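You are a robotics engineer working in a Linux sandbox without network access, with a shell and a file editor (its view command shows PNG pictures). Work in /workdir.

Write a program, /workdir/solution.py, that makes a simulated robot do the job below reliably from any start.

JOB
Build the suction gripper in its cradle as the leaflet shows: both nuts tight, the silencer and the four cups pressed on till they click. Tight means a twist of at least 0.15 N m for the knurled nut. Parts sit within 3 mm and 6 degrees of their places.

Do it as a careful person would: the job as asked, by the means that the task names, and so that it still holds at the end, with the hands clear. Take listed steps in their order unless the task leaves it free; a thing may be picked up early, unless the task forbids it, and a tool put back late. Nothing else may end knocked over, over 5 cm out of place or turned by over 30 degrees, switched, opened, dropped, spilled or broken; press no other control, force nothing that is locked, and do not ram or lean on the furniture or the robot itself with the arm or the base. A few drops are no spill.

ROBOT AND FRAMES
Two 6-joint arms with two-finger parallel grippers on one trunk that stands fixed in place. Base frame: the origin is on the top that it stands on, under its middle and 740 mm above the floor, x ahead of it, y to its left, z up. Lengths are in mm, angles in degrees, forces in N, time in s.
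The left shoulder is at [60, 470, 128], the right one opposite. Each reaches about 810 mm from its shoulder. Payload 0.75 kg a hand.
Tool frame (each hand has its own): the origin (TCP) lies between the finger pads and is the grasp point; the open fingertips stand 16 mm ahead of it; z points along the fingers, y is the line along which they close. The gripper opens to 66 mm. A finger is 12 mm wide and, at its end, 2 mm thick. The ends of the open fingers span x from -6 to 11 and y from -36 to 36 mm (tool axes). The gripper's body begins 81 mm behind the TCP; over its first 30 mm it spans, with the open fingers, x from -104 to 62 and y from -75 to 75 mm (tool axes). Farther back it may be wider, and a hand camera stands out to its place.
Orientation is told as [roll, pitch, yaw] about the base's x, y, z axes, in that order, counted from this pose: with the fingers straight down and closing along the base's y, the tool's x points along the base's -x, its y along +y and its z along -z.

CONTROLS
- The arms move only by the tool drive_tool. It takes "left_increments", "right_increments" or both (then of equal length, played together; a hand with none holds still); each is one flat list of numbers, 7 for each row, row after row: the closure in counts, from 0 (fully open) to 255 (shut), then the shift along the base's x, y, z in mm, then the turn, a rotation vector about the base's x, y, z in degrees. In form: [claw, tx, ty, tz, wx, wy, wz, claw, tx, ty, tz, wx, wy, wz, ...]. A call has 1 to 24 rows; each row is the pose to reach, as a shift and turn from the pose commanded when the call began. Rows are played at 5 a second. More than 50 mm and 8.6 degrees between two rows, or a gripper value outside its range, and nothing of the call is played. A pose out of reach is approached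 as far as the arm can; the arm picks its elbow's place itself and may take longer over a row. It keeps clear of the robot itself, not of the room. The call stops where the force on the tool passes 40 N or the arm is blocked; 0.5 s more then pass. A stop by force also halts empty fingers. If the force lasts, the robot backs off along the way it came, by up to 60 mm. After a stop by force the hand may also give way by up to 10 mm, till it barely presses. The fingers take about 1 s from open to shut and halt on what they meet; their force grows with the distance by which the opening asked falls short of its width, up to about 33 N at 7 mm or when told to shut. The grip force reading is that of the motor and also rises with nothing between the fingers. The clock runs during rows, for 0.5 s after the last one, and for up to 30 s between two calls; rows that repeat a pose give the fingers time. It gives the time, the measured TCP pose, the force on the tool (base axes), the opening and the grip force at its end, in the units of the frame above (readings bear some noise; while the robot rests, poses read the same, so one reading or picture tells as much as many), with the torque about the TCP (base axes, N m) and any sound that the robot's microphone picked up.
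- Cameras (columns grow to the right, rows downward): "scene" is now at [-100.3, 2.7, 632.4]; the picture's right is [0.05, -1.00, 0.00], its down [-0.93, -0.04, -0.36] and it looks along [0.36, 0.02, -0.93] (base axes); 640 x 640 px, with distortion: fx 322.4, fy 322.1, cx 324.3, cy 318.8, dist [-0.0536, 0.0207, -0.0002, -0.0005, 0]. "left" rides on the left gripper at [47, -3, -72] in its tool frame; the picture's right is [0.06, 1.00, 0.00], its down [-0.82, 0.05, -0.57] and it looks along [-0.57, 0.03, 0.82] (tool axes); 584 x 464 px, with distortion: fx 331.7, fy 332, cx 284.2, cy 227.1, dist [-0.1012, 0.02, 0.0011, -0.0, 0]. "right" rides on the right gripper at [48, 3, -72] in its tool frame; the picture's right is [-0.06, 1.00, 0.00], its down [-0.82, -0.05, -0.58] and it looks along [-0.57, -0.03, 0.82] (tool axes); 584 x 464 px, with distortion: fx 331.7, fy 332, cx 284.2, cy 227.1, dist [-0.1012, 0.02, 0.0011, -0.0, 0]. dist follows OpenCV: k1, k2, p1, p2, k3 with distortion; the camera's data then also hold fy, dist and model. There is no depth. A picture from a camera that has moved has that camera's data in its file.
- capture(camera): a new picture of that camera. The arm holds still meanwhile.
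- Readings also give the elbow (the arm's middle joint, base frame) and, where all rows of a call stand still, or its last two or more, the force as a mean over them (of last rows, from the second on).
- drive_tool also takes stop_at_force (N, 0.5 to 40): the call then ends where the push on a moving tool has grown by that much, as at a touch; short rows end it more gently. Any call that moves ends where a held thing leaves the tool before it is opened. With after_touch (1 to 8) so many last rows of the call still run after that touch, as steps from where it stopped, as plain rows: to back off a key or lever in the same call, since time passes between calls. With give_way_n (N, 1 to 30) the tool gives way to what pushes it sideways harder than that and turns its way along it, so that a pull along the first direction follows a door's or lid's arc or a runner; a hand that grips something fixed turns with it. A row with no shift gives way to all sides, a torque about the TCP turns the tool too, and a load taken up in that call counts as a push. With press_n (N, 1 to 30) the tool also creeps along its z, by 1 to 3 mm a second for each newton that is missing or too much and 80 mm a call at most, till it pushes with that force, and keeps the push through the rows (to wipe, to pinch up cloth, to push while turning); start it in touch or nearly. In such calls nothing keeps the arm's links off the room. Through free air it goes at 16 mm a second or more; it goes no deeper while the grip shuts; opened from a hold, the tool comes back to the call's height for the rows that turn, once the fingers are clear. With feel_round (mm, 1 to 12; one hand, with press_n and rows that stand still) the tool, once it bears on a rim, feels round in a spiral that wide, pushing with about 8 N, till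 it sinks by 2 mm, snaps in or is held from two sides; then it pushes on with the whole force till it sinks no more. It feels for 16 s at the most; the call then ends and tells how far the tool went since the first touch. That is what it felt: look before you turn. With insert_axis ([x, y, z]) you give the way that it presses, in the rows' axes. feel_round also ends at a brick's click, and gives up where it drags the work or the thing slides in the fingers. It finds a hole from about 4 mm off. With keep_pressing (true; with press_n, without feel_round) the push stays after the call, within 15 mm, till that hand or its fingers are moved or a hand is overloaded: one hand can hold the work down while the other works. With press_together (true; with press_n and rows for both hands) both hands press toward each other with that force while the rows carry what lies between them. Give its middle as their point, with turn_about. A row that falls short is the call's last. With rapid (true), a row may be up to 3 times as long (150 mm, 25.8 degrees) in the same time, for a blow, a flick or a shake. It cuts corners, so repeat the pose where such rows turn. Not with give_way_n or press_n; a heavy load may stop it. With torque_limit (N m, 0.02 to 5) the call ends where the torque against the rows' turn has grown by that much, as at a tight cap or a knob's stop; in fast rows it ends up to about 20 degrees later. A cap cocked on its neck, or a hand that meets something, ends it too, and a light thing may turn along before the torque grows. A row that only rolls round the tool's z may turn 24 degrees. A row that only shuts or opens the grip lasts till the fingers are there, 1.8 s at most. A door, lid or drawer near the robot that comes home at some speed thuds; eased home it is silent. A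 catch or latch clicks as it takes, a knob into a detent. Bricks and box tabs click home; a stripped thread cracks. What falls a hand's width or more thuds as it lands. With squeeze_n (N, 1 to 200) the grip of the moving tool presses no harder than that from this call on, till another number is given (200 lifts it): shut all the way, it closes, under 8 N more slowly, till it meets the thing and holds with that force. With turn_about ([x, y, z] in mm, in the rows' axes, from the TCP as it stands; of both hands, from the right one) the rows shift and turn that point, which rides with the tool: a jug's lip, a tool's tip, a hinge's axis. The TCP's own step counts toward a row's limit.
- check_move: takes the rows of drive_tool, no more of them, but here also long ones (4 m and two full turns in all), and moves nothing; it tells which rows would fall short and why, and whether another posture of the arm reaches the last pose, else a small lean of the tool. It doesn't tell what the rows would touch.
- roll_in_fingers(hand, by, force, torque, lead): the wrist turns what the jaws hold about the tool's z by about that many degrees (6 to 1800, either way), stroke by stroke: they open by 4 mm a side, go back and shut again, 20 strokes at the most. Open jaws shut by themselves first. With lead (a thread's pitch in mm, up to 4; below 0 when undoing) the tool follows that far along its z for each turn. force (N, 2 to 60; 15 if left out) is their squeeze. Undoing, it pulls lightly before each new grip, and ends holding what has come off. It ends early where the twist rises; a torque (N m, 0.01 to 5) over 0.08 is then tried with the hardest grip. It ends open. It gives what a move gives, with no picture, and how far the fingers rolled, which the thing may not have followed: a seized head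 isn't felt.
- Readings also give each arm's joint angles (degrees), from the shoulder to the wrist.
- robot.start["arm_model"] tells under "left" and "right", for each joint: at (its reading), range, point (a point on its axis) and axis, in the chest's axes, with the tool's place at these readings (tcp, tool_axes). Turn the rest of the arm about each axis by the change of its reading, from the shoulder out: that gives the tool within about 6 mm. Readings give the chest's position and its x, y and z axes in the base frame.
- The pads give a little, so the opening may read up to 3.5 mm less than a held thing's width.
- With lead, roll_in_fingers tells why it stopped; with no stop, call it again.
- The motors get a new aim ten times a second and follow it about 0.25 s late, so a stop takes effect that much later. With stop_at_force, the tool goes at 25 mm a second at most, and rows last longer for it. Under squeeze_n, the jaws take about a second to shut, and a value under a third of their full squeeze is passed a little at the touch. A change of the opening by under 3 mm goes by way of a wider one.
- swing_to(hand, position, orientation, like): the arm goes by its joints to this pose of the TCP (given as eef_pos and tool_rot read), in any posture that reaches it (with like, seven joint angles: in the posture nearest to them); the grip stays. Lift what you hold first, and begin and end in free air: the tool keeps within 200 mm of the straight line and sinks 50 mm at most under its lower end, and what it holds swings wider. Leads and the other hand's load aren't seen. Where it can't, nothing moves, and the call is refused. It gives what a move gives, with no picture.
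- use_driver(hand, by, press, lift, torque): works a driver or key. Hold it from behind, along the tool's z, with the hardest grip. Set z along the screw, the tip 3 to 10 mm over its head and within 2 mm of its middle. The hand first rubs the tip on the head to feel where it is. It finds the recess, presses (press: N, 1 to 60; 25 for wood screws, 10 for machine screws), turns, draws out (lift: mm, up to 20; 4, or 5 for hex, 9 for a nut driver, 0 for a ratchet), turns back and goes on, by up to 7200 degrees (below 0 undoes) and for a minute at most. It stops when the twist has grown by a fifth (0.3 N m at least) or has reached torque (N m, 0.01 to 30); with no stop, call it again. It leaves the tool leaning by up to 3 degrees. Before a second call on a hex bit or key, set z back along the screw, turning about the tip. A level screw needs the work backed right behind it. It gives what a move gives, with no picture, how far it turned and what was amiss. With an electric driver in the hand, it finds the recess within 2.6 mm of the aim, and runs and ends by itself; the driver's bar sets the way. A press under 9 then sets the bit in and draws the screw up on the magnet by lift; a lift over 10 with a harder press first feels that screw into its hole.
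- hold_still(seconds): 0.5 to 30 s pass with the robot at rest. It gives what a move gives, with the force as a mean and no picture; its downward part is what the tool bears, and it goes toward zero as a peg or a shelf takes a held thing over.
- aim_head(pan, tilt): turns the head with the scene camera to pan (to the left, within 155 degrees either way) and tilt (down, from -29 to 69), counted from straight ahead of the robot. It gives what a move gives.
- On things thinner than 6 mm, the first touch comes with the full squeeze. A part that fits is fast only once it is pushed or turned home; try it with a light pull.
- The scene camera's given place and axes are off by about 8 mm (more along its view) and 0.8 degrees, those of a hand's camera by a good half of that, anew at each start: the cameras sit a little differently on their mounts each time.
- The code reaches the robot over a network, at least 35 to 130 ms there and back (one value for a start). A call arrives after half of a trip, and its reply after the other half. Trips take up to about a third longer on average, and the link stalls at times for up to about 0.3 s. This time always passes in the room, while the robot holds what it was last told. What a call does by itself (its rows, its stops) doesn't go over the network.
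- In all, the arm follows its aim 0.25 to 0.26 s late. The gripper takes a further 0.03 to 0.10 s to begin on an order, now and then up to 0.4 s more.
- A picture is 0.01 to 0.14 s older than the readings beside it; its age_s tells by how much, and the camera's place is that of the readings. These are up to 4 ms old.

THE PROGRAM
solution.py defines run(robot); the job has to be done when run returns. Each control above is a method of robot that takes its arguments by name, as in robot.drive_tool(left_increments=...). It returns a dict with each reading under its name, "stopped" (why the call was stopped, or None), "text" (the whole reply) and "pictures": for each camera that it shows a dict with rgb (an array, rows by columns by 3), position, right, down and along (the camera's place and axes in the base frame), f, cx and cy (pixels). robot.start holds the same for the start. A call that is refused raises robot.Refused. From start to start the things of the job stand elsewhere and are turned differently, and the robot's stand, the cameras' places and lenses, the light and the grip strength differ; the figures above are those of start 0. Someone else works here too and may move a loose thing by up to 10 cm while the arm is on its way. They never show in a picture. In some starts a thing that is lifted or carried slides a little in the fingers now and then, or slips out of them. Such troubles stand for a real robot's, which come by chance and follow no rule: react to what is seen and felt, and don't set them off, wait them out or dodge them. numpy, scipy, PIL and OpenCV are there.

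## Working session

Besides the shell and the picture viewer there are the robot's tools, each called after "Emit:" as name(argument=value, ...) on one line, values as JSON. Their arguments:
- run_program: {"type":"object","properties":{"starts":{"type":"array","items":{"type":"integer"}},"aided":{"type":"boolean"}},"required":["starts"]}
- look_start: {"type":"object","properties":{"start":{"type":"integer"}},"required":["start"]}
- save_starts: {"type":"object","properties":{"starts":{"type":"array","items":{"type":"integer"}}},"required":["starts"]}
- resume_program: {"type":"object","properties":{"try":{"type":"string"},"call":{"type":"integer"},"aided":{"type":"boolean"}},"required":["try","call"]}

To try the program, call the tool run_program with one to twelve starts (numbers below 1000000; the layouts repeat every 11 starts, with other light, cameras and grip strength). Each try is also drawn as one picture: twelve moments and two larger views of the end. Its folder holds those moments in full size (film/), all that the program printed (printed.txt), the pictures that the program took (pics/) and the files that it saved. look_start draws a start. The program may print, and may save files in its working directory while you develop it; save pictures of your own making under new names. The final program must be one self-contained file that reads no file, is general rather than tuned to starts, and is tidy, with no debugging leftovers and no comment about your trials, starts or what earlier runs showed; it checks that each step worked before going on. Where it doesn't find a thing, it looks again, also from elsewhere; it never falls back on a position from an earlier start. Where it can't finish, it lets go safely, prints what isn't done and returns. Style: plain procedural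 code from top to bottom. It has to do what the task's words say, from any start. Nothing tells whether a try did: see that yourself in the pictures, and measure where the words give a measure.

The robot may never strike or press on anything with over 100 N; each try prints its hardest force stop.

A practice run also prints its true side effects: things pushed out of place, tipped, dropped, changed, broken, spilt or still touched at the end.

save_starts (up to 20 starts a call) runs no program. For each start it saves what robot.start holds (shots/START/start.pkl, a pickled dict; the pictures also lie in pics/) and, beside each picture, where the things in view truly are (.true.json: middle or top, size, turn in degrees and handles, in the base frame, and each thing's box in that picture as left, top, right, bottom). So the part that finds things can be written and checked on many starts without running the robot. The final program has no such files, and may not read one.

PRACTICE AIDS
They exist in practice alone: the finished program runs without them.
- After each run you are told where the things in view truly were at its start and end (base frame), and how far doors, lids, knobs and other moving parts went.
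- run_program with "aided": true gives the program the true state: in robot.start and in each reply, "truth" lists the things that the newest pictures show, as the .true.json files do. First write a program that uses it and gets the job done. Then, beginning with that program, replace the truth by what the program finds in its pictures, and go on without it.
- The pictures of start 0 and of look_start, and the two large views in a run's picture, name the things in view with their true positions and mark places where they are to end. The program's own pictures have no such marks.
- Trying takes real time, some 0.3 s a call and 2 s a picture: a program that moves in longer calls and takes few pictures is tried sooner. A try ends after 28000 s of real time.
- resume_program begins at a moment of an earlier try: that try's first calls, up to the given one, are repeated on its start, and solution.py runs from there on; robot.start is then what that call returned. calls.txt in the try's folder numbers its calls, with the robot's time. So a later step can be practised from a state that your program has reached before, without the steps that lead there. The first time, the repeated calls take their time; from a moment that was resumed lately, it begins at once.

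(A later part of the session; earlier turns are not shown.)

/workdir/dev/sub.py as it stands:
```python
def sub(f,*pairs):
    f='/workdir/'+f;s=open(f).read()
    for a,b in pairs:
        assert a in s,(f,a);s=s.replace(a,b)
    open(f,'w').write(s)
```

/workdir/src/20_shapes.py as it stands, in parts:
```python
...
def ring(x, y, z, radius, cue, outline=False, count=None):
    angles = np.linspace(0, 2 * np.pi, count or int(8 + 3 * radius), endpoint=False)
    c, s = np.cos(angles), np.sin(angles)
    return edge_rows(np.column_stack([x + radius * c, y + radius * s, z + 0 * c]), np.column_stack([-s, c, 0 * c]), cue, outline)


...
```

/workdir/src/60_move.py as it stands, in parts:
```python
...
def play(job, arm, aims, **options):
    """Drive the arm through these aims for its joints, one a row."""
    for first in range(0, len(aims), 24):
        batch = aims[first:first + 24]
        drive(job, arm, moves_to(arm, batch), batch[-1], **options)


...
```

```bash
cd /workdir && sed -n 520,560p src/70_task.py; cat src/60_move.py src/45_survey.py
```

```text
                inspect(job, arm, place)


def persist(job, action, *arguments):
    """Try an action, clearing the hands after each setback, and tell whether it worked in the end."""
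    for attempt, swing in enumerate(SWINGS):
        job.swing = swing
        try:
            if attempt:
                clear_hands(job)
            action(job, *arguments)
            return True
        except (Trouble, job.robot.Refused) as trouble:
            print(f"Setback: {trouble}")
    return False


def build(job):
    if all(persist(job, do_step, *step) for step in STEPS):
        print("The gripper is built.")
    if not persist(job, clear_hands):
        print("Not done: the hands are not clear.")
    for kind, _, _ in STEPS:
        missing = STOCK[kind][0] - sum(place.done for place in job.places if place.kind == kind)
        if missing:
            print(f"Not done: {missing} x {kind} not fitted.")


def run(robot):
    job = make_job(robot)
    persist(job, find_cradle)
    build(job)




# ---------------------------------------------------------------- moving the arms

LANDING_NOISE = np.array([0.07, 0.11, 0.13, 0.09, 0.13, 0.12])
FULL_OPENING, HAND_LENGTH, ARM_LENGTH = 66.0, 200.0, 596.0
LEAST_WRIST_BEND = 14.0
HAND_BODY = [block((-32, 32), (-75, 75), (-200, -81)), block((-104, 0), (-28, 28), (-160, -65)),
             block((0, 62), (-18, 18), (-110, -57))]


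def moves_to(arm, aims):
    return [difference(forward(arm, aim), forward(arm, arm.aim)) for aim in aims]


def rows_for(arm, moves):
    return {f"{arm.side}_increments": [float(value) for move in moves for value in (arm.claw, *move)]}


def drive(job, arm, moves, aim, **options):
    """One call that takes the joints' aim to a new one. Tells whether a limit on the torque ended it."""
    reply = job.robot.drive_tool(**rows_for(arm, moves), **options)
    take_readings(job, reply)
    job.heard += reply.get("heard") or ""
    arm.aim, arm.roll_axis = aim, turn(moves[-1][3:]) @ arm.roll_axis
    if reply["stopped"] or "out of reach" in reply["text"]:
        arm.aim, arm.roll_axis = arm.joints, forward(arm, arm.joints)[:3, 2]
        if arm.held and "left the tool" in str(reply["stopped"]):
            lose_track(job, arm.held.kind)
            arm.held = None
        if "torque grew" not in str(reply["stopped"]):
            raise Trouble(reply["stopped"] or "a pose is out of the arm's reach")
    return bool(reply["stopped"])


def play(job, arm, aims, **options):
    """Drive the arm through these aims for its joints, one a row."""
    for first in range(0, len(aims), 24):
        batch = aims[first:first + 24]
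        drive(job, arm, moves_to(arm, batch), batch[-1], **options)


def relax(job, arm):
    """Take the push off whatever the hand bears on."""
    play(job, arm, np.linspace(arm.aim, arm.joints, 4)[1:])


def joints_for(job, arm, goal):
    """The joint readings at which the tool truly has that pose."""
    swing = easy_yaw(arm, goal)
    seed = [-arm.sign * swing, 10, 110, 0, 60, arm.sign * wrap(yaw_of(goal) - swing)]
    joints = solve_joints(arm, goal, seed) - job.mean[arm.slot]
    if (joints < arm.limits[:, 0] + 2).any() or (joints > arm.limits[:, 1] - 2).any() or joints[4] < LEAST_WRIST_BEND:
        raise Trouble("a pose is out of the arm's reach")
    return joints


def straight_path(arm, start, target, pace):
    """Joint angles that ease the tool along a straight line, by at most pace mm a row."""
    ends = forward(arm, start)[:3, 3], forward(arm, target)[:3, 3]
    turning = max(norm(jacobian(arm, joints)[3:] @ (target - start)) for joints in np.linspace(start, target, 5))
    count = int(2 + 1.6 * max(norm(ends[1] - ends[0]) / pace, turning / 7, abs(target - start).max() / 9))
    path = []
    for share in (1 - np.cos(np.linspace(0, np.pi, count + 1))) / 2:
        between = start + share * (target - start)
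        path.append(solve_joints(arm, pose(ends[0] + share * (ends[1] - ends[0]), forward(arm, between)[:3, :3]), between))


def dead_band(arm, joints):
    """How far short of its aim friction halts each joint; the shoulder's grows with its load."""
    reach = norm(chain(arm, joints)[1][4, :2] - arm.shoulder[:2])
    return np.array([0.08, 0.15 + 0.0014 * reach, 0.25, 0.1, 0.1, 0.1])


def follow(job, arm, path, free=True):
    """Lead the joints along a path, each aim ahead by its dead band, and leave them unloaded at its end."""
    band = dead_band(arm, path[-1])
    leads = band * np.clip(np.diff(path, axis=0) / 0.002, -1, 1)
    aims = list(path[1:] + leads)
    play(job, arm, aims + aims[-1:] * 2 + [path[-1]])
    if free:
        # Where a joint has landed tells where its aim truly is.
        missed = arm.joints - path[-1]
        moved = abs(leads[-1]) > band / 2
        stuck = abs(arm.joints - path[0]) < 0.04
        arm.aim = arm.aim + moved * missed * np.clip(abs(missed) / (6 * LANDING_NOISE) + 0.7 * stuck, 0.35, 1)
        arm.aim = np.clip(arm.aim, arm.joints - band, arm.joints + band)


def glide(job, arm, goal, pace=35.0, free=True):
    follow(job, arm, straight_path(arm, arm.joints, joints_for(job, arm, goal), pace), free)


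def settle(job, arm, target, tolerance, point=(0, 0, FINGERTIP)):
    """Nudge single joints till a point of the tool is as near to where the target would put it as the tolerance asks."""
    for _ in range(14):
        slopes = jacobian(arm, arm.joints, point) / np.array(tolerance)[:, None]
        error = slopes @ (target - arm.joints)
        if abs(error).max() < 1:
            return
        plans = []
        for chosen in (list(chosen) for count in range(1, 7) for chosen in combinations(range(6), count)):
            change = np.zeros(6)
            change[chosen] = np.linalg.lstsq(slopes[:, chosen], error, rcond=None)[0]
            plans.append((2 * norm(error - slopes @ change) ** 2 + norm((slopes * LANDING_NOISE)[:, chosen]) ** 2, change))
        follow(job, arm, np.array([arm.joints, arm.joints + min(plans, key=lambda plan: plan[0])[1]]))


def roll_to(job, arm, yaw, **options):
    """Turn the upright hand about its own axis till its aim has that yaw, or as far as its joint allows."""
    aim = arm.aim.copy()
    aim[5] = np.clip(aim[5] + arm.sign * (yaw - wrap(yaw_of(forward(arm, aim)))), *(arm.limits[5] + [8, -8]))
    angle = arm.sign * (arm.aim - aim)[5]
    moves = np.linspace(0, np.r_[0, 0, 0, angle * arm.roll_axis], int(3 + abs(angle) / 21))[1:]
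    return drive(job, arm, moves, aim, **options)


def roll_freely(job, arm, yaw):
    """Roll the empty hand. It nods if the roll is not quite about its commanded axis, and that tells where this lies."""
    before = arm.joints
    roll_to(job, arm, yaw)
    change = arm.joints - before
    nod = complex(*np.linalg.solve(inverse(jacobian(arm, arm.joints))[3:5, 3:5], change[3:5]))
    swept = 1 - np.exp(-1j * np.radians(arm.sign * change[5]))
    skew = nod * np.conj(swept) / (abs(swept) ** 2 + 0.5)
    arm.roll_axis = turn([skew.real, skew.imag, 0]) @ arm.roll_axis
    arm.aim = np.clip(arm.aim, arm.joints - dead_band(arm, arm.joints), arm.joints + dead_band(arm, arm.joints))


def raised(at, height):
    return pose((0, 0, height)) @ at


def heights(thing, at):
    return apply(at, np.vstack([body.corners for body in thing.shape.solids]))[:, 2]


def within_reach(arm, goal):
    """The pose drawn in toward the shoulder till the elbow need not be quite straight."""
    wrist = apply(goal, (0, 0, -HAND_LENGTH)) - arm.shoulder
    excess = max(1 - np.sqrt(ARM_LENGTH ** 2 - wrist[2] ** 2) / norm(wrist[:2]), 0)
    return pose(-excess * wrist * [1, 1, 0]) @ goal


def clear_height(job, arm):
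    """The tool's height at which the fingers, and what they hold, pass well over all things."""
    hanging = where(job, arm)[2, 3] - heights(arm.held, where(job, arm.held)).min() if arm.held else 0
    tops = [heights(thing, where(job, thing)).max() for thing in job.things if thing is not arm.held]
    return max([NIPPLE_TOP, *tops]) + max(hanging, FINGERTIP) + 20


def route(job, arm, goal):
    """The stops on a way up, across and down to the goal, over all things and well round the camera's post."""
    here, height = where(job, arm), clear_height(job, arm)
    stops = [within_reach(arm, raised(at, max(height - at[2, 3], 0))) for at in (here, goal)]
    between = np.linspace(here[:2, 3], goal[:2, 3], 20)
    if norm(between[0] - between[-1]) > 90 and norm(between, axis=1).min() < 170 and between[:, 0].min() < 70:
        stops.insert(1, pose((130, 220 * arm.sign, height), min(here, goal, key=lambda at: at[0, 3])[:3, :3]))
    return [stop for stop in stops if min(abs(difference(stop, end)).max() for end in (here, goal)) > 8] + [goal]


def travel(job, arm, goal):
    for stop in route(job, arm, goal):
        glide(job, arm, stop)


def park(job, but=None):
    """Move the hands out of the way, and out of the scene camera's view of the work."""
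    for arm in job.arms:
        rest = hand_down(330, arm.shoulder[1], 220, 0)
        if arm is not but and norm(difference(rest, where(job, arm))) > 40:
            travel(job, arm, rest)


def claw_for(opening):
    return 255 * max(1 - opening / FULL_OPENING, 0)


def set_fingers(job, arm, opening, **options):
    arm.claw = claw_for(opening)
    play(job, arm, [arm.aim] * 3, **options)


def gap(solids, points):
    return min((points @ body.faces[:, :3].T + body.faces[:, 3]).max(1).min(initial=99) for body in solids)


def room_for_hand(job, tool, opening, ignored):
    """The gap between the hand at that pose and all else; the less well known fixtures count as nearer."""
    back, solids = inverse(tool), finger_shape(opening).solids + HAND_BODY
    gaps = [gap(solids, apply(back @ where(job, thing), thing.shape.edges[:, :3])) for thing in job.things
            if thing is not ignored and norm(where(job, thing)[:2, 3] - tool[:2, 3]) < 240]
    return min(gaps + [gap(solids, apply(back, job.fixtures)) / 3])


def can_reach(job, arm, goal):
    """Whether the arm can go to that pose and still has some play there."""
    try:
        stops = [arm.joints] + [joints_for(job, arm, stop) for stop in route(job, arm, goal)]
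        legs = [straight_path(arm, start, end, 100) for start, end in zip(stops, stops[1:])]
        aims = [piece[-1] for leg in legs for piece in np.array_split(leg, min(len(leg), 5))]
        aims += [stops[-1] + (0, shoulder, 1.2, 0, 0, 0) for shoulder in (-1, 1)]
        return "fall short" not in job.robot.check_move(**rows_for(arm, moves_to(arm, aims)))["text"]
    except (Trouble, job.robot.Refused):
        return False


def easy_yaw(arm, at):
    return heading(at[:2, 3] - arm.shoulder[:2])


def roomiest(job, arm, tools, opening, ignored):
    """Of these poses of the tool, the one in reach that best unites room for the hand with an easy wrist, if any."""
    def merit(tool):
        return min(room_for_hand(job, tool, opening, ignored), 7) - abs(wrap(yaw_of(tool) - easy_yaw(arm, tool) - job.swing)) / 40

    return next((tool for tool in sorted(tools, key=merit, reverse=True) if can_reach(job, arm, tool)), None)


# For each kind: how many there are, the height of its foot where it is laid out, and the height of the map it is found on.
STOCK = {"cradle": (1, 0, 18), "body": (1, 0, 32), "plate": (1, 16, 18), "holder": (2, 0, 18), "stem": (4, 6, 32),
         "cup": (4, 8, 32), "nut": (2, 0, 18), "silencer": (1, 0, 32)}


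def misses_near(job, spot):
    return sum(norm(miss - spot[:2]) < 25 for miss in job.misses)


def add_sightings(job, kind, found):
    """Add as many of the things found as are unaccounted for; places where a close look showed none come last."""
    count, foot, _ = STOCK[kind]
    count -= sum(thing.kind == kind for thing in job.things)
    lean = 0.6 if kind in ("stem", "cup") else 0.1
    return [add_thing(job, kind, level(x, y, foot, yaw), [3.5, 3.5, 0.15, lean, lean, 0 if kind in PROFILES else 2.5])
            for x, y, yaw, _ in sorted(found[kind], key=lambda spot: misses_near(job, spot))[:count]]


def tie_to_scene_camera(job, picture, thing):
    """Let the place of a thing in the scene picture follow what is known, and will be learnt, of that camera's error."""
    at, height = where(job, thing), STOCK[thing.kind][2]
    ray = apply(inverse(camera_pose(picture)), [*at[:2, 3], height])
    slopes = np.eye(len(job.mean))
    for index, error in zip(job.scene_slot, np.eye(6)):
        eye = camera_pose(picture) @ twist(error)
        direction = eye[:3, :3] @ ray
        slopes[thing.slot[:2], index] = apply(inverse(at), eye[:3, 3] + direction * (height - eye[2, 3]) / direction[2])[:2]
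    job.mean, job.cov = slopes @ job.mean, slopes @ job.cov @ slopes.T


def fixture_points(job, paper):
    """Points on the camera's post, on the arms' bases and on the leaflet, which slopes up from its near edge."""
    points = [ring(-0.16 * z, 0, z, 48 if z < 30 else 28, DARK, count=16)[:, :3] for z in range(0, 400, 20)]
    for arm in job.arms:
        points += [ring(*arm.shoulder[:2], z, 95 if z < 30 else 60, DARK, count=30)[:, :3] for z in range(10, 180, 20)]
    rise = np.minimum(1.4 * ndimage.distance_transform_edt(grown(paper, 10)) * CELL, 270)[::5, ::5]
    points.append(np.stack([MAP_X[::5, ::5], MAP_Y[::5, ::5], rise], -1)[rise > 0])
    return np.vstack(points)


def survey(job, pan):
    """Replace what is known of the loose things, and of the room on the bench, by what the scene camera shows now."""
    take_readings(job, job.robot.aim_head(pan=pan, tilt=68))
    picture = job.robot.capture(camera="scene")["pictures"]["scene"]
    found, bare, paper = find_things(job, picture)
    for thing in job.things:
        if not thing.fitted and thing.carrier is None:
            forget(job, thing)
    for kind in STOCK:
        for thing in add_sightings(job, kind, found):
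            tie_to_scene_camera(job, picture, thing)
    job.fixtures = fixture_points(job, paper)
    job.clear_spots = np.stack([MAP_X, MAP_Y], -1)[::10, ::10][~grown(~bare, 25)[::10, ::10]]
```

```bash
cd /workdir && cat src/30_belief.py src/50_look.py
```

```text
# ---------------------------------------------------------------- the arms' kinematics

JOINTS = [0, 1, 3, 4, 5, 6]


def chain(arm, joints):
    """The tool's pose at these joint angles, with a point on each joint's axis and that axis."""
    frame, points, axes = arm.chest, [], []
    for point, axis, angle in zip(arm.points, arm.axes, joints - arm.model_joints):
        points.append(apply(frame, point))
        axes.append(frame[:3, :3] @ axis)
        rotation = turn(axis * angle)
        frame = frame @ pose(point - rotation @ point, rotation)
    return frame @ arm.model_tool, np.array(points), np.array(axes)


def forward(arm, joints):
    return chain(arm, joints)[0]


def jacobian(arm, joints, point=(0, 0, 0)):
    """Shift of a point of the tool, and the tool's turn, for a degree of each joint."""
    tool, points, axes = chain(arm, joints)
    return np.vstack([np.radians(np.cross(axes, apply(tool, point) - points)).T, axes.T])


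def solve_joints(arm, goal, seed):
    joints = np.array(seed, float)
    for _ in range(40):
        error = difference(goal, forward(arm, joints))
        if abs(error).max() < 0.002:
            return joints
        change = np.linalg.lstsq(jacobian(arm, joints), error, rcond=1e-4)[0]
        joints += change * min(1, 20 / abs(change).max())
    raise Trouble("a pose is out of the arm's reach")


# ---------------------------------------------------------------- what is known, and how well

JOINT_DOUBT = [0.8, 0.8, 0.8, 2.5, 2.0, 2.5]
MOUNT_DOUBT = [3.0, 3.0, 4.0, 0.5, 0.5, 0.5]
SCENE_DOUBT = [7.0, 7.0, 12.0, 0.7, 0.7, 0.7]
READING_NOISE = [0.025, 0.03, 0.035, 0.05, 0.05, 0.06]


def add_unknowns(job, doubts):
    slot = np.arange(len(doubts)) + len(job.mean)
    job.mean = np.r_[job.mean, np.zeros(len(doubts))]
    job.cov = np.pad(job.cov, (0, len(doubts)))
    add_doubt(job, slot, doubts)
    return slot


def add_doubt(job, slot, doubts):
    job.cov[slot, slot] += np.square(doubts)


def reset_unknowns(job, slot, doubts):
    job.mean[slot] = job.cov[slot, :] = job.cov[:, slot] = 0
    add_doubt(job, slot, doubts)


def where(job, thing, state=None):
    """The true pose of a thing, or of an arm's tool, as far as it is known."""
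    state = job.mean if state is None else state
    if thing is None:
        return np.eye(4)
    if thing.kind == "arm":
        return forward(thing, thing.joints + state[thing.slot] + state[thing.noise_slot])
    return where(job, thing.carrier, state) @ thing.pivot @ twist(state[thing.slot]) @ thing.from_pivot


def eye_pose(job, arm, state=None):
    state = job.mean if state is None else state
    return where(job, arm, state) @ arm.mount @ twist(state[arm.mount_slot])


def believe(job, thing, at, doubts, carrier=None, pivot=None):
    """Take a thing to be at that pose from now on, riding on its carrier, with doubts in the pivot's axes."""
    pivot = at if pivot is None else pivot
    thing.carrier, thing.pivot, thing.from_pivot = carrier, inverse(where(job, carrier)) @ pivot, inverse(pivot) @ at
    reset_unknowns(job, thing.slot, doubts)


def add_thing(job, kind, at, doubts):
    slot = job.spare_slots.pop() if job.spare_slots else add_unknowns(job, doubts)
    thing = SimpleNamespace(kind=kind, shape=SHAPES[kind], slot=slot, sunk=SUNK.get(kind, 0), fitted=False)
    believe(job, thing, at, doubts)
    job.things.append(thing)
    return thing


def forget(job, thing):
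    job.things = [other for other in job.things if other is not thing]
    job.spare_slots.append(thing.slot)


def loose(job, kind):
    return [thing for thing in job.things if thing.kind == kind and not thing.fitted]


def fitted(job, kind):
    return [thing for thing in job.things if thing.kind == kind and thing.fitted]


def lose_track(job, kind):
    """The loose things of this kind may have been moved or have fallen, so they have to be found anew."""
    job.upset.add(kind)
    for thing in loose(job, kind):
        forget(job, thing)


def unknowns_of(thing):
    if thing is None:
        return []
    if thing.kind == "arm":
        return [*thing.slot, *thing.noise_slot, *thing.mount_slot]
    return [*thing.slot, *unknowns_of(thing.carrier)]


def take_readings(job, reply):
    """Keep each arm's joint angles, as they best agree with both the pose and the angles read."""
    for arm in job.arms:
        turned = Rotation.from_euler("xyz", reply[f"{arm.side}_tool_rot"], degrees=True).as_matrix()
        read = pose(reply[f"{arm.side}_eef_pos"], turned @ FINGERS_DOWN)
        joints = np.array(reply[f"{arm.side}_joint angles"], float)[JOINTS]
        weights = 1 / np.array([0.15, 0.15, 0.15, 0.07, 0.07, 0.07] + [0.04] * 6)
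        rows = np.vstack([jacobian(arm, joints), np.eye(6)]) * weights[:, None]
        errors = np.r_[difference(read, forward(arm, joints)), np.zeros(6)] * weights
        joints += np.linalg.lstsq(rows, errors, rcond=None)[0]
        # The errors of the readings change a little with the posture.
        add_doubt(job, arm.slot, np.full(6, 0.007 * np.sqrt(max(abs(joints - arm.joints)[:3].max() - 1, 0))))
        arm.joints = joints
        arm.opening = reply[f"{arm.side}_width"]
        arm.force = np.array(reply[f"{arm.side}_wrist_force"])
        arm.twist = reply[f"{arm.side}_ft_torque"][2]


def make_arm(job, side):
    start = job.robot.start
    model = start["arm_model"][side]
    axes = np.array(model["axis"])[JOINTS]
    joints = np.array(model["at"])[JOINTS]
    arm = SimpleNamespace(
        kind="arm", side=side, chest=pose(np.round(start["chest position"])), points=np.array(model["point"])[JOINTS],
        axes=axes / norm(axes, axis=1)[:, None], limits=np.array(model["range"])[JOINTS], model_joints=joints,
        model_tool=pose(model["tcp"], Rotation.from_matrix(np.transpose(model["tool_axes"])).as_matrix()),
        joints=joints, aim=joints, claw=0.0, held=None, sunk=-np.inf, studied=False,
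        slot=add_unknowns(job, JOINT_DOUBT), noise_slot=add_unknowns(job, READING_NOISE), mount_slot=add_unknowns(job, MOUNT_DOUBT))
    arm.shoulder = apply(arm.chest, arm.points[1])
    arm.sign = np.sign(arm.shoulder[1])
    arm.roll_axis = arm.chest[:3, :3] @ arm.model_tool[:3, 2]
    arm.mount = inverse(forward(arm, joints)) @ camera_pose(start["pictures"][side])
    return arm


def make_job(robot):
    job = SimpleNamespace(robot=robot, mean=np.zeros(0), cov=np.zeros((0, 0)), spare_slots=[], things=[], places=[], misses=[],
                          upset=set(), heard="", swing=0)
    job.arms = [make_arm(job, side) for side in ("left", "right")]
    job.scene_slot = add_unknowns(job, SCENE_DOUBT)
    take_readings(job, robot.start)
    return job


# ---------------------------------------------------------------- close looks by the hand cameras

# How a held part may have moved in the fingers (slid straight down, or slid and swung), and the merit it must gain by that.
SLIDES = [([0.1, 0.1, 5, 0.1, 0.3, 0], 0.07), ([3, 0.3, 5, 1, 8, 0], 0.3)]
MODEL_ERROR = 0.15
NO_FIT = SimpleNamespace(share=0.0, merit=0.0)


def take_view(job, arm):
    picture = job.robot.capture(camera=arm.side)["pictures"][arm.side]
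    red, green, blue = cv2.split(blur(picture["rgb"], 0.7))
    light = (red + green + blue) / 3
    arm.shape = finger_shape(arm.opening)
    return SimpleNamespace(arm=arm, picture=picture, cues=[-light, light, light, blue - red, red - green, red - blue])


def to_pixels(job, view, thing, points, state):
    return project(view.picture, apply(inverse(eye_pose(job, view.arm, state)) @ where(job, thing, state), points))


def visible_edges(job, view, thing, state):
    """The thing's edge samples that the view should show, with their pixels and their normals in the picture."""
    at, eye = where(job, thing, state), eye_pose(job, view.arm, state)[:3, 3]
    local_eye, solids = apply(inverse(at), eye), [body for body in thing.shape.solids if body.centre[2] > thing.sunk]
    edges = np.vstack([thing.shape.edges, *flanks(thing.shape, local_eye)])
    edges = edges[edges[:, 2] >= thing.sunk]
    if tilt_of(at) > 60:
        # A face is light only while it looks up.
        edges[edges[:, 6] == LIGHT, 6] = DARK
    points = edges[:, :3]
    leftward = np.cross(edges[:, 3:6], points - local_eye)
    leftward *= 0.3 / (norm(leftward, axis=1)[:, None] + 1e-9)
    left, right = (crossed(solids, local_eye, points + side * leftward, beyond=9) for side in (1, -1))
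    outline = edges[:, 7] > 0
    edges[outline & right, 3:6] *= -1
    shown = ~outline | (left != right)
    if thing.kind != "arm":
        shown &= ~crossed(solids, local_eye, points, margin=-0.25)
    for other in job.things + [view.arm]:
        back = inverse(where(job, other, state))
        if other is not thing and (other is view.arm or norm(apply(back, at[:3, 3])) < 150):
            margin = 0.6 if other is view.arm or other.kind in PROFILES else -0.8
            shown &= ~crossed(other.shape.solids, apply(back, eye), apply(back @ at, points), margin)
    pixels = to_pixels(job, view, thing, points, state)
    along = to_pixels(job, view, thing, points + 0.05 * edges[:, 3:6], state) - pixels
    normals = along[:, ::-1] * [1, -1] / (norm(along, axis=1)[:, None] + 1e-12)
    shown &= ((pixels > 4) & (pixels < np.array(view.cues[0].shape[::-1]) - 5)).all(1)
    play = np.hypot(0.6, MODEL_ERROR * view.picture["f"] / norm(points - local_eye, axis=1))
    return SimpleNamespace(thing=thing, points=points[shown], cues=edges[shown, 6].astype(int), pixels=pixels[shown],
                           normals=normals[shown], play=play[shown])


def pixel_slopes(job, view, edges, state):
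    """How the pixels of the edge samples move with each unknown."""
    slopes = np.zeros((*edges.pixels.shape, len(state)))
    for index in set(unknowns_of(view.arm) + unknowns_of(edges.thing)):
        nudged = state.copy()
        nudged[index] += 0.01
        slopes[..., index] = (to_pixels(job, view, edges.thing, edges.points, nudged) - edges.pixels) / 0.01
    return slopes


def nearest_edges(view, edges, reach):
    """For each sample, how far along its normal the picture has such an edge, and how clear that is."""
    offsets = steps(reach + 1, 0.5)
    spots_along = edges.pixels[:, None] + offsets[None, :, None] * edges.normals[:, None]
    sideways = (edges.normals[:, ::-1] * [1, -1])[:, None]
    rise = np.zeros((len(edges.cues), len(offsets) - 2))
    for cue in set(edges.cues):
        rows = edges.cues == cue
        values = sum(sample(view.cues[cue], spots_along[rows] + k * sideways[rows]) for k in (-1, 0, 1)) / 3
        change = values[:, 2:] - values[:, :-2]
        rise[rows] = abs(change) if cue == EITHER else change
    crest = (rise[:, 1:-1] >= rise[:, :-2]) & (rise[:, 1:-1] > rise[:, 2:])
    merit = np.where(crest, np.minimum(rise[:, 1:-1], 25), 0) * np.exp(-0.5 * (offsets[2:-2] / reach) ** 2)
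    best = merit.argmax(1)
    before, top, after = (rise[np.arange(len(best)), best + k] for k in range(3))
    between = np.clip(0.25 * (before - after) / np.minimum(before - 2 * top + after, -1e-6), -0.5, 0.5)
    return offsets[best + 2] + between, np.where(merit.max(1) > 0, ramp(top, 1.2, 7), 0)


def likely_states(job, view, thing, count=4):
    """Search the range of the doubts for the states in which the thing's edges best meet the picture's."""
    edges = visible_edges(job, view, thing, job.mean)
    if len(edges.cues) < 8:
        return []
    values, vectors = np.linalg.eigh(job.cov)
    root = vectors * np.sqrt(np.maximum(values, 0))
    motion = pixel_slopes(job, view, edges, job.mean) @ root
    _, sizes, modes = np.linalg.svd(np.einsum("nc,nck->nk", edges.normals, motion), full_matrices=False)
    sizes = sizes[:6] * np.sqrt(2 / len(edges.cues))
    if sizes[0] < 1:
        return [(job.mean, 4.0)]
    step = 2.0
    while np.prod(2 * np.floor(3.2 * sizes / step) + 1) > 30000:
        step *= 1.1
    grid = np.array(list(product(*(steps(3.2, step / max(size, 1e-6)) for size in sizes))))
    grid = grid[norm(grid, axis=1) < 3.8]
    score = -0.004 * (grid ** 2).sum(1)
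    chosen = np.unique(np.linspace(0, len(edges.cues) - 1, 110).astype(int))
    for cue in set(edges.cues[chosen]):
        rows = chosen[edges.cues[chosen] == cue]
        slope = np.stack(np.gradient(blur(view.cues[cue], step / 2))[::-1], -1)
        slope /= norm(slope, axis=-1, keepdims=True) + 6 / step
        shifts = np.einsum("nck,gk->gnc", motion[rows] @ modes[:6].T, grid, optimize=True)
        met = sample(slope, edges.pixels[rows] + shifts, cv2.BORDER_CONSTANT)
        across = (met * edges.normals[rows]).sum(-1)
        aslant = abs((met[..., ::-1] * edges.normals[rows] * [1, -1]).sum(-1))
        score += np.maximum((abs(across) if cue == EITHER else across) - aslant, 0).sum(1) / len(chosen)
    states = []
    while len(states) < count and np.isfinite(score).any():
        best = grid[score.argmax()]
        states.append((job.mean + root @ modes[:6].T @ best, 2 + 1.3 * step))
        score[norm((grid - best) * sizes, axis=1) < 2.5 * step] = -np.inf
    return states


def fit_edges(job, view, thing, state, reach):
    """An iterated Kalman update by the thing's edges. Its merit is the share of edges met, less its surprise."""
    expected = max(len(visible_edges(job, view, thing, job.mean).cues), 20)
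    for reach in [*np.geomspace(reach, 2.0, 5), 2.0]:
        edges = visible_edges(job, view, thing, state)
        if len(edges.cues) < 8:
            return NO_FIT
        offsets, clarity = nearest_edges(view, edges, reach)
        slopes = np.einsum("nc,nck->nk", edges.normals, pixel_slopes(job, view, edges, state))
        measured, misses = offsets + slopes @ (state - job.mean), offsets
        for tolerance in (reach, reach / 2, reach / 4):
            # Neighbouring samples err alike, so all of them count as a few; blur may also swell the whole outline.
            weights = clarity / (1 + (misses / tolerance) ** 2) * min(4, 200 / len(offsets))
            swelling = weights / (weights.sum() + 10)
            weighted = (slopes - swelling @ slopes).T * weights
            cov = np.linalg.solve(np.eye(len(state)) + job.cov @ weighted @ slopes, job.cov)
            state = job.mean + cov @ weighted @ measured
            misses = measured - slopes @ (state - job.mean)
            surprise = (state - job.mean) @ weighted @ misses
            misses -= swelling @ misses
    share = np.sum(np.sqrt(clarity) * np.exp(-0.5 * (misses / edges.play) ** 2)) / max(len(misses), expected)
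    return SimpleNamespace(mean=state, cov=(cov + cov.T) / 2, share=share, merit=share - 0.008 * min(surprise, 30))


def best_fit(job, view, thing):
    best = NO_FIT
    for state, reach in likely_states(job, view, thing):
        best = max(best, fit_edges(job, view, thing, state, reach), key=lambda fit: fit.merit)
        if best.share > 0.8:
            break
    return best


def recognise(job, view, thing):
    """Look for the thing in the view. If it is there, learn from where it shows."""
    best, least = best_fit(job, view, thing), 0.55
    if thing is view.arm.held:
        known, least = job.cov, 0.3
        for doubts, gain in SLIDES:
            job.cov = known.copy()
            add_doubt(job, thing.slot, doubts)
            slid = best_fit(job, view, thing) if best.merit + gain < 0.9 else best
            best = slid if slid.merit > best.merit + gain else best
        job.cov = known
    if best.share >= least:
        job.mean, job.cov = best.mean, best.cov
    return best.share >= least


def look(job, arm, *things):
    """Take a picture with the arm's camera and tell, for each thing, whether it is about where it is believed to be."""
    view = take_view(job, arm)
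    seen = [recognise(job, view, thing) for thing in things]
    reset_unknowns(job, arm.noise_slot, READING_NOISE)
    return seen
```

```bash
cd /workdir && cat src/40_scene.py; cat dev/wrap.py; cat dev/x_drop.py; cat dev/n.sh dev/res.sh
```

```text
# ---------------------------------------------------------------- survey by the scene camera

CELL = 2.0
MAP_X, MAP_Y = np.meshgrid(np.arange(-220, 461, CELL), np.arange(-520, 521, CELL), indexing="ij")


def top_view(picture, height):
    """The picture redrawn as a map of the level at that height."""
    points = np.stack([MAP_X, MAP_Y, np.full_like(MAP_X, height)], -1)
    pixels = project(picture, apply(inverse(camera_pose(picture)), points))
    return sample(picture["rgb"].astype(np.float32), pixels, cv2.BORDER_CONSTANT) + 4


def grown(mask, distance):
    return ndimage.distance_transform_edt(~mask) * CELL <= distance


def hull(mask):
    filled = np.zeros(mask.shape, np.uint8)
    if mask.any():
        cv2.fillConvexPoly(filled, cv2.convexHull(cv2.findNonZero(mask.astype(np.uint8))), 1)
    return filled > 0


def find_bench(picture):
    """The bench top's colour over the map, where it is bare, and the printed paper on it, whose drawings look like parts."""
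    view = np.log(blur(top_view(picture, 0), 1.2))
    slope = norm(np.gradient(blur(view, 1.0), axis=(0, 1)), axis=(0, 3))
    middle = (abs(MAP_X - 110) < 190) & (abs(MAP_Y) < 350)
    x, y = (MAP_X - 110) / 300, MAP_Y / 300
    terms = np.stack([np.ones_like(x), x, y, x * x, x * y, y * y], -1)
    colour = np.median(view[middle & (slope < 0.02)], axis=0)
    for tolerance in (0.25, 0.2, 0.15, 0.15):
        off = view - colour
        plain = (abs(off.mean(-1)) < tolerance) & (np.ptp(off, axis=-1) < tolerance / 2) & (slope < 0.03) & middle
        colour = terms @ np.linalg.solve(terms[plain].T @ terms[plain] + np.diag([0, 0, 0, 100, 100, 100]),
                                         terms[plain].T @ view[plain])
    smooth = (abs(off.mean(-1)) < 0.4) & (np.ptp(off, axis=-1) < 0.12) & (slope < 0.025)
    labels, count = ndimage.label(ndimage.binary_opening(smooth, iterations=3))
    bare = (labels > 0) & (np.bincount(labels[plain], minlength=count + 1)[labels] * CELL ** 2 > 9000)

    pale = (off.min(-1) > -0.12) & ~grown(bare, 5)
    sheets = ndimage.binary_fill_holes(~grown(~grown(pale, 20), 20) & ~bare)
    labels, count = ndimage.label(grown(~grown(~sheets, 48), 48))
    paper = np.zeros_like(bare)
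    for label in range(1, count + 1):
        inner = ~grown(labels != label, 10)
        if (slope[inner] > 0.05).mean() > 0.15 and (inner[0].any() or inner[-1].any() or inner.sum() * CELL ** 2 > 40000):
            paper |= hull(grown(labels == label, 25) & sheets)
    return np.exp(colour), bare, paper


def disc(radius, x=0.0, y=0.0):
    return lambda u, v: np.hypot(u - x, v - y) - radius


def oblong(half_length, half_width):
    return lambda u, v: np.maximum(abs(u) - half_length, abs(v) - half_width)


def mean_over(image, figure, band=(-999, 0), yaw=0.0):
    """At each cell, the image's mean in a band of distances from the edge of a figure laid there."""
    x, y = np.meshgrid(steps(126, CELL), steps(126, CELL), indexing="ij")
    c, s = np.cos(np.radians(yaw)), np.sin(np.radians(yaw))
    distance = figure(c * x + s * y, c * y - s * x)
    kernel = ((distance > band[0]) & (distance <= band[1])).astype(np.float32)
    margin = int((126 - np.maximum(abs(x), abs(y))[kernel > 0].max()) / CELL)
    kernel = kernel[margin:len(kernel) - margin, margin:len(kernel) - margin]
    return cv2.filter2D(image.astype(np.float32), -1, kernel / kernel.sum())


def peaks(score_at, allowed, least, apart, yaws=(0.0,)):
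    """The best places (x, y, yaw, score) of a score map that depends on the yaw, best first."""
    scores = np.array([score_at(yaw) for yaw in yaws])
    best = np.where(allowed, scores.max(0), -np.inf)
    found = []
    while best.max() > least and len(found) < 8:
        i, j = np.unravel_index(best.argmax(), best.shape)
        found.append((MAP_X[i, j], MAP_Y[i, j], yaws[scores[:, i, j].argmax()], best[i, j]))
        best[np.hypot(MAP_X - MAP_X[i, j], MAP_Y - MAP_Y[i, j]) < apart] = -np.inf
    return found


def covered_by(figure, places):
    mask = np.zeros(MAP_X.shape, bool)
    for x, y, yaw, _ in places:
        local = apply(inverse(level(x, y, 0, yaw)), np.stack([MAP_X, MAP_Y, 0 * MAP_X], -1))
        mask |= figure(local[..., 0], local[..., 1]) < 0
    return mask


def closed(image, size):
    """The image without its dark spots of less than that size."""
    element = cv2.getStructuringElement(cv2.MORPH_ELLIPSE, (int(size / CELL),) * 2)
    return cv2.morphologyEx(image.astype(np.float32), cv2.MORPH_CLOSE, element)


def ramp(values, low, high):
    return np.clip((values - low) / (high - low), 0, 1)


def spots(image, inner, outer, full):
    """How clearly the image is higher on a ring about each cell than on a wider one, on all sides."""
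    drops = []
    for angle in np.radians(np.arange(0, 360, 22.5)):
        near, far = (ndimage.shift(image, np.array([np.cos(angle), np.sin(angle)]) * radius / CELL, order=1)
                     for radius in (inner, outer))
        drops.append(np.clip((near - far) / full, -0.3, 1))
    return np.sort(drops, axis=0)[:10].mean(0)


def find_things(job, picture):
    """For each kind of thing, the places (x, y, yaw, score) where the picture shows one; also the bare bench and the paper."""
    colour, bare, paper = find_bench(picture)
    low, high = top_view(picture, 18) / colour, top_view(picture, 32) / colour
    free = grown(hull(bare), 15) & ~paper & (abs(MAP_X - 120) < 270) & (abs(MAP_Y) < 410)
    free &= ~covered_by(disc(60), [(0, 0, 0, 0)]) & ~covered_by(disc(100), [(*arm.shoulder[:2], 0, 0) for arm in job.arms])
    red, green, blue = np.moveaxis(high, -1, 0)
    blueness = ramp((blue - red) / (blue + red), 0.1, 0.25)
    redness = ramp((red - green) / (red + green), 0.15, 0.3)
    brass = ramp(np.minimum(red, green) - blue, 0.05, 0.2) * (1 - redness)
    shade = np.log(blur(low.max(-1), 0.7))
    dark = ramp(shade, -0.1, -0.5)
    dark_side = ramp(blur(shade, 4) - shade, -0.08, 0.08)
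    yaws = np.arange(0, 180, 4.0)
    found = {}

    def stands_out(image, figure, inside=(-999, 0)):
        return lambda yaw: mean_over(image, figure, inside, yaw) - mean_over(image, figure, (2, 11), yaw)

    found["body"] = peaks(stands_out(blueness, oblong(81, 28)), free, 0.5, 100, yaws)[:1]
    cradle, black = oblong(97, 45), dark - 3 * (blueness + redness + brass)
    found["cradle"] = peaks(lambda yaw: stands_out(dark_side, cradle, (-10, -2))(yaw) + mean_over(black, cradle, yaw=yaw) - 1,
                            free, 0.25, 100, yaws)[:2]
    free &= ~covered_by(oblong(84, 32), found["body"]) & ~covered_by(cradle, found["cradle"][:1])

    filled = cv2.morphologyEx(low.mean(-1), cv2.MORPH_CLOSE, cv2.getStructuringElement(cv2.MORPH_ELLIPSE, (11, 11)))
    pits = ramp(1 - low.mean(-1) / filled, 0.05, 0.3)
    metal = ramp(filled, 0.6, 0.8) * ramp(np.ptp(low, axis=-1) / filled, 0.35, 0.2)

    def holes(u, v):
        return np.min([disc(radius - 1, x, y)(u, v) for x, y, radius in PLATE_HOLES], axis=0)

    def face(u, v):
        return np.maximum(oblong(77, 24)(u, v), 5 - holes(u, v))

    found["plate"] = peaks(lambda yaw: mean_over(pits, holes, yaw=yaw) + mean_over(metal - pits, face, yaw=yaw) - 1,
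                           free, 0.5, 100, np.arange(0, 180, 3.0))[:1]
    free &= ~covered_by(oblong(83, 30), found["plate"])

    found["cup"] = peaks(lambda _: spots(redness, 7, 20, 1), free, 0.45, 22)
    found["stem"] = peaks(lambda _: spots(blur(brass, 2), 2, 23, 0.6), free & ~covered_by(disc(17), found["cup"]), 0.25, 30)
    found["holder"] = peaks(stands_out(np.maximum(dark, np.maximum(redness, brass)), oblong(88, 22)),
                            free & ~covered_by(oblong(100, 50), found["body"]), 0.45, 60, yaws)[:2]
    free &= ~covered_by(disc(20), found["cup"] + found["stem"][:4]) & ~covered_by(disc(52), found["body"])
    found["nut"] = peaks(lambda _: spots(-shade, 8, 19, 0.45), free & ~covered_by(oblong(88, 20), found["holder"]), 0.45, 24)
    light = np.maximum(np.log(blur(high.min(-1), 0.7)), -0.08)
    found["silencer"] = peaks(lambda _: spots(light, 4, 15, 0.3), free, 0.15, 24)
    return found, bare, paper




# ======== development wrapper
import pickle as _pk, time as _tm, os as _os, sys as _sys, traceback as _tb
np.set_printoptions(precision=2, suppress=True, linewidth=190)
_N={'gripper body':'body','retaining plate':'plate','cup stem':'stem','suction cup':'cup','knurled nut':'nut','exhaust silencer':'silencer'}
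_S=SimpleNamespace(n=0,log=[],truth=None,job=None,out='.',f=None,draw=True,t=0)
_print=print
def note(*a):
    _S.f.write(f'[{_S.n}] '+' '.join(str(round(x,2)) if isinstance(x,float) else str(x) for x in a)+'\n');_S.f.flush()
def print(*a):
    note('PRINT',*a);_print(f'[{_S.n}]',*(round(x,2) if isinstance(x,float) else x for x in a))
def _stack():
    f=_sys._getframe(2);o=[]
    while f and f.f_code.co_name!='run':
        if not f.f_code.co_name.startswith(('_','<')): o+=[f.f_code.co_name]*(f.f_code.co_name not in('build','fit_part','play','follow',*o))
        f=f.f_back
    return '/'.join(o[::-1])
class _Proxy:
    def __init__(s,r): s._r=r;s.start=r.start;s.Refused=r.Refused
    def __getattr__(s,name):
        def _call(**k):
            try: o=getattr(s._r,name)(**k)
            except s.Refused as e:
                _S.log.append((name,k,str(e)));_S.n+=1;note('REFUSED',name,e);raise
            _S.n+=1
            c=dict(o);c['pictures']={n:{**p,'rgb':cv2.imencode('.png',p['rgb'])[1]} for n,p in o.get('pictures',{}).items()}
            _S.log.append((name,k,c));_S.t=o.get('time_s',_S.t)
            if name=='capture': _S.truth=o.get('truth')
            elif name=='check_move': note('   ',_stack(),o['text'][:150])
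            else:
                h=k.get('hand') or ('left' if 'left_increments' in k else 'right')
                extra={a:b for a,b in o.items() if not a.startswith(('left','right','chest','head')) and a not in('text','pictures','truth','time_s','stops so far') and b is not None}
                if h+'_eef_pos' in o: note('   ',_stack(),h[0],o[h+'_eef_pos'],o[h+'_tool_rot'],'F',o[h+'_wrist_force'],'T',o[h+'_ft_torque'][2],'w',o[h+'_width'],o[h+'_grasp_force'],{a:b for a,b in k.items() if 'incr' not in a} or '',extra or '')
            return o
        return _call
def _overlay(job,view,thing,txt,W=300):
    e=visible_edges(job,view,thing,job.mean)
    rgb=(255*(view.picture['rgb'][:,:,::-1]/255.)**.7).astype(np.uint8)
    P=e.pixels;c=(P.min(0)+P.max(0))/2 if len(P) else np.array([292,232])
    need=np.ptp(P,axis=0).max()+50 if len(P) else 584
    z=W/max(need,110);o=c-W/z/2
    im=cv2.warpAffine(rgb,np.array([[z,0,-o[0]*z],[0,z,-o[1]*z]]),(W,W),flags=cv2.INTER_CUBIC)
    if len(P):
        off,cl=nearest_edges(view,e,2.)
        for p,a,b in zip((P-o)*z,off,cl): cv2.circle(im,tuple(np.rint(p*8).astype(int).tolist()),7,(0,255,0) if abs(a)<.9 and b>.2 else (255,0,255),-1,cv2.LINE_AA,3)
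    cv2.putText(im,txt,(3,14),0,.5,(0,255,255),1);return im
_recognise=recognise
def recognise(job,view,thing,*a,**k):
    _S.job=job;before=where(job,thing);t0=_tm.process_time()
    ok=_recognise(job,view,thing,*a,**k);dt=_tm.process_time()-t0
    share=fit_edges(job,view,thing,job.mean,2).share;at=where(job,thing);txt=''
    if thing.kind=='arm': txt=f'{job.mean[thing.slot]} {job.mean[thing.mount_slot]}'
    else:
        txt=f'at {at[:3,3]} yaw {yaw_of(at):.1f} tilt {tilt_of(at):.1f} moved {difference(at,before)} slot {job.mean[thing.slot]}'
        T=[t for t in _S.truth or [] if _N.get(t['name'])==thing.kind]
        if T:
            c=apply(at,(0,0,PARTS[thing.kind].height/2));t=min(T,key=lambda t:norm(t['centre']-c));txt+=f" ERR {c-t['centre']} t{t['tilt']} y{t['yaw']:.0f}"
    note('SEE',thing.kind,'ok' if ok else 'MISS',f'{share:.2f}',txt,f'{dt:.1f}s')
    if _S.draw and (thing.kind!='arm' or not ok):
        cv2.imwrite(f'{_S.out}/ov/{_S.n:04d}_{thing.kind}.jpg',_overlay(job,view,thing,f"{_S.n} {thing.kind} {share:.2f}{'' if ok else ' MISS'}"))
    return ok
_settle=settle
def settle(job,arm,target,tolerance,point=(0,0,FINGERTIP)):
    n=_S.n;r=_settle(job,arm,target,tolerance,point);note('SETTLE',_S.n-n,jacobian(arm,arm.joints,point)@(target-arm.joints));return r
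_fit_part=fit_part
def fit_part(job,place,*a):
    kind=place[0].kind
    r=job.robot;job.robot=None;_pk.dump(job,open(f'{_S.out}/ck_{_S.n:04d}_{kind}.pkl','wb'));job.robot=r
    note('STEP',kind);return _fit_part(job,place,*a)
_push_home=push_home
def push_home(job,arm,place):
    r=_push_home(job,arm,place);(note if r else print)('PUSH',place.kind,r,height_over(job,arm.held,place)-PARTS[place.kind].release,job.heard);return r
_bs=believe_seated
def believe_seated(job,thing,place,*a):
    if not a: note('INSPECT',thing.kind,height_over(job,thing,place))
    return _bs(job,thing,place,*a)
_run=run
def run(robot):
    _os.makedirs(_S.out+'/ov',exist_ok=True);_S.f=open(_S.out+'/notes.txt','w');t0=_tm.time()
    try: _run(_Proxy(robot))
    except Exception: note(_tb.format_exc());_print("CRASH",_tb.format_exc()[-150:])
    finally:
        _print('calls',_S.n,'robot s',_S.t,'real s',round(_tm.time()-t0))
        if _S.out=='.': _pk.dump((robot.start,_S.log),open('log.pkl','wb'))
def drop(job,kind,lean=35,z=75):
    thing=search(job,kind)[0];cr=fitted(job,'cradle')[0];place=make_place(kind,cr,pose((0,0,50)))
    arm=call_up(job,where(job,thing),place);fetch(job,arm,thing,place)
    S=[s for s in job.clear_spots if 0<s[0]<230 and 130<s[1]*arm.sign<330] or [clear_spots(job,arm)[0][:2,3]]
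    T=[tips_at(*S[np.random.randint(len(S))],z,-90*arm.sign+np.random.uniform(-100,100),lean) for _ in range(4)]
    travel(job,arm,roomiest(job,arm,T,66,thing))
    arm.held=None;set_fingers(job,arm,66);lose_track(job,kind);job.spot=where(job,arm)[:2,3]
def fix(job,kind):
    thing=min(search(job,kind),key=lambda t:norm(where(job,t)[:2,3]-job.spot)+300*any(gap(h.shape.solids,apply(inverse(where(job,h)),[[*where(job,t)[:2,3],5]]))<0 for h in loose(job,'holder')))
    r=job.robot;job.robot=None;_pk.dump(job,open(f'{_S.out}/ck_{_S.n:04d}_{thing.kind}.pkl','wb'));job.robot=r
    try: stand_up(job,call_up(job,where(job,thing),make_place(kind,fitted(job,'cradle')[0],pose())),thing);print('stands',thing.kind)
    except Trouble as t: print('TROUBLE',t);clear_hands(job)
def run(robot):
    job=make_job(robot);persist(job,find_cradle);np.random.seed(int(robot.start['pictures']['scene']['f']*10))
    for kind in ('stem','cup','nut','silencer'):
        persist(job,drop,kind);fix(job,kind)
#!/bin/bash
# n.sh run from to [width]
awk -F'[][]' -v a=$2 -v b=$3 '$2>=a && $2<=b' /workdir/runs/$1/notes.txt | grep -v -e 'every row' -e 'SEE arm ok' | sed -e 's/  */ /g' -e 's/, /,/g' -e "s/stopped in row/row/; s/; the commanded.*//; s/ moved \[[^]]*\]//; s/'//g" | cut -c1-${4:-190}
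#!/bin/bash
# usage: res.sh checkpoint 'python statements'
cd /workdir; python3 - "$@" > tmp/res.py <<'P'
import sys,base64,zlib
print(f'''
def run(robot):
    import base64,zlib
    job=_pk.loads(zlib.decompress(base64.b64decode({base64.b64encode(zlib.compress(open(sys.argv[1],'rb').read()))!r})))
    job.robot=robot;take_readings(job,robot.start)
    for t in job.things: t.shape=SHAPES[t.kind]
    {sys.argv[2]}
''')
P
dev/mk.sh tmp/res.py
```

```bash
cd /workdir && PYTHONPATH=dev python3 - <<'P'
from sub import sub
sub('src/20_shapes.py',("count or int(8 + 3 * radius)","count or int(8 + 3 * abs(radius))"))
sub('src/50_look.py',("    play = np.hypot(0.6,","    leeway = np.hypot(0.6,"),("play=play[shown]","leeway=leeway[shown]"),("edges.play","edges.leeway"))
P
dev/mk.sh dev/x_drop.py && echo BUILD OK
```

```text
BUILD OK
```

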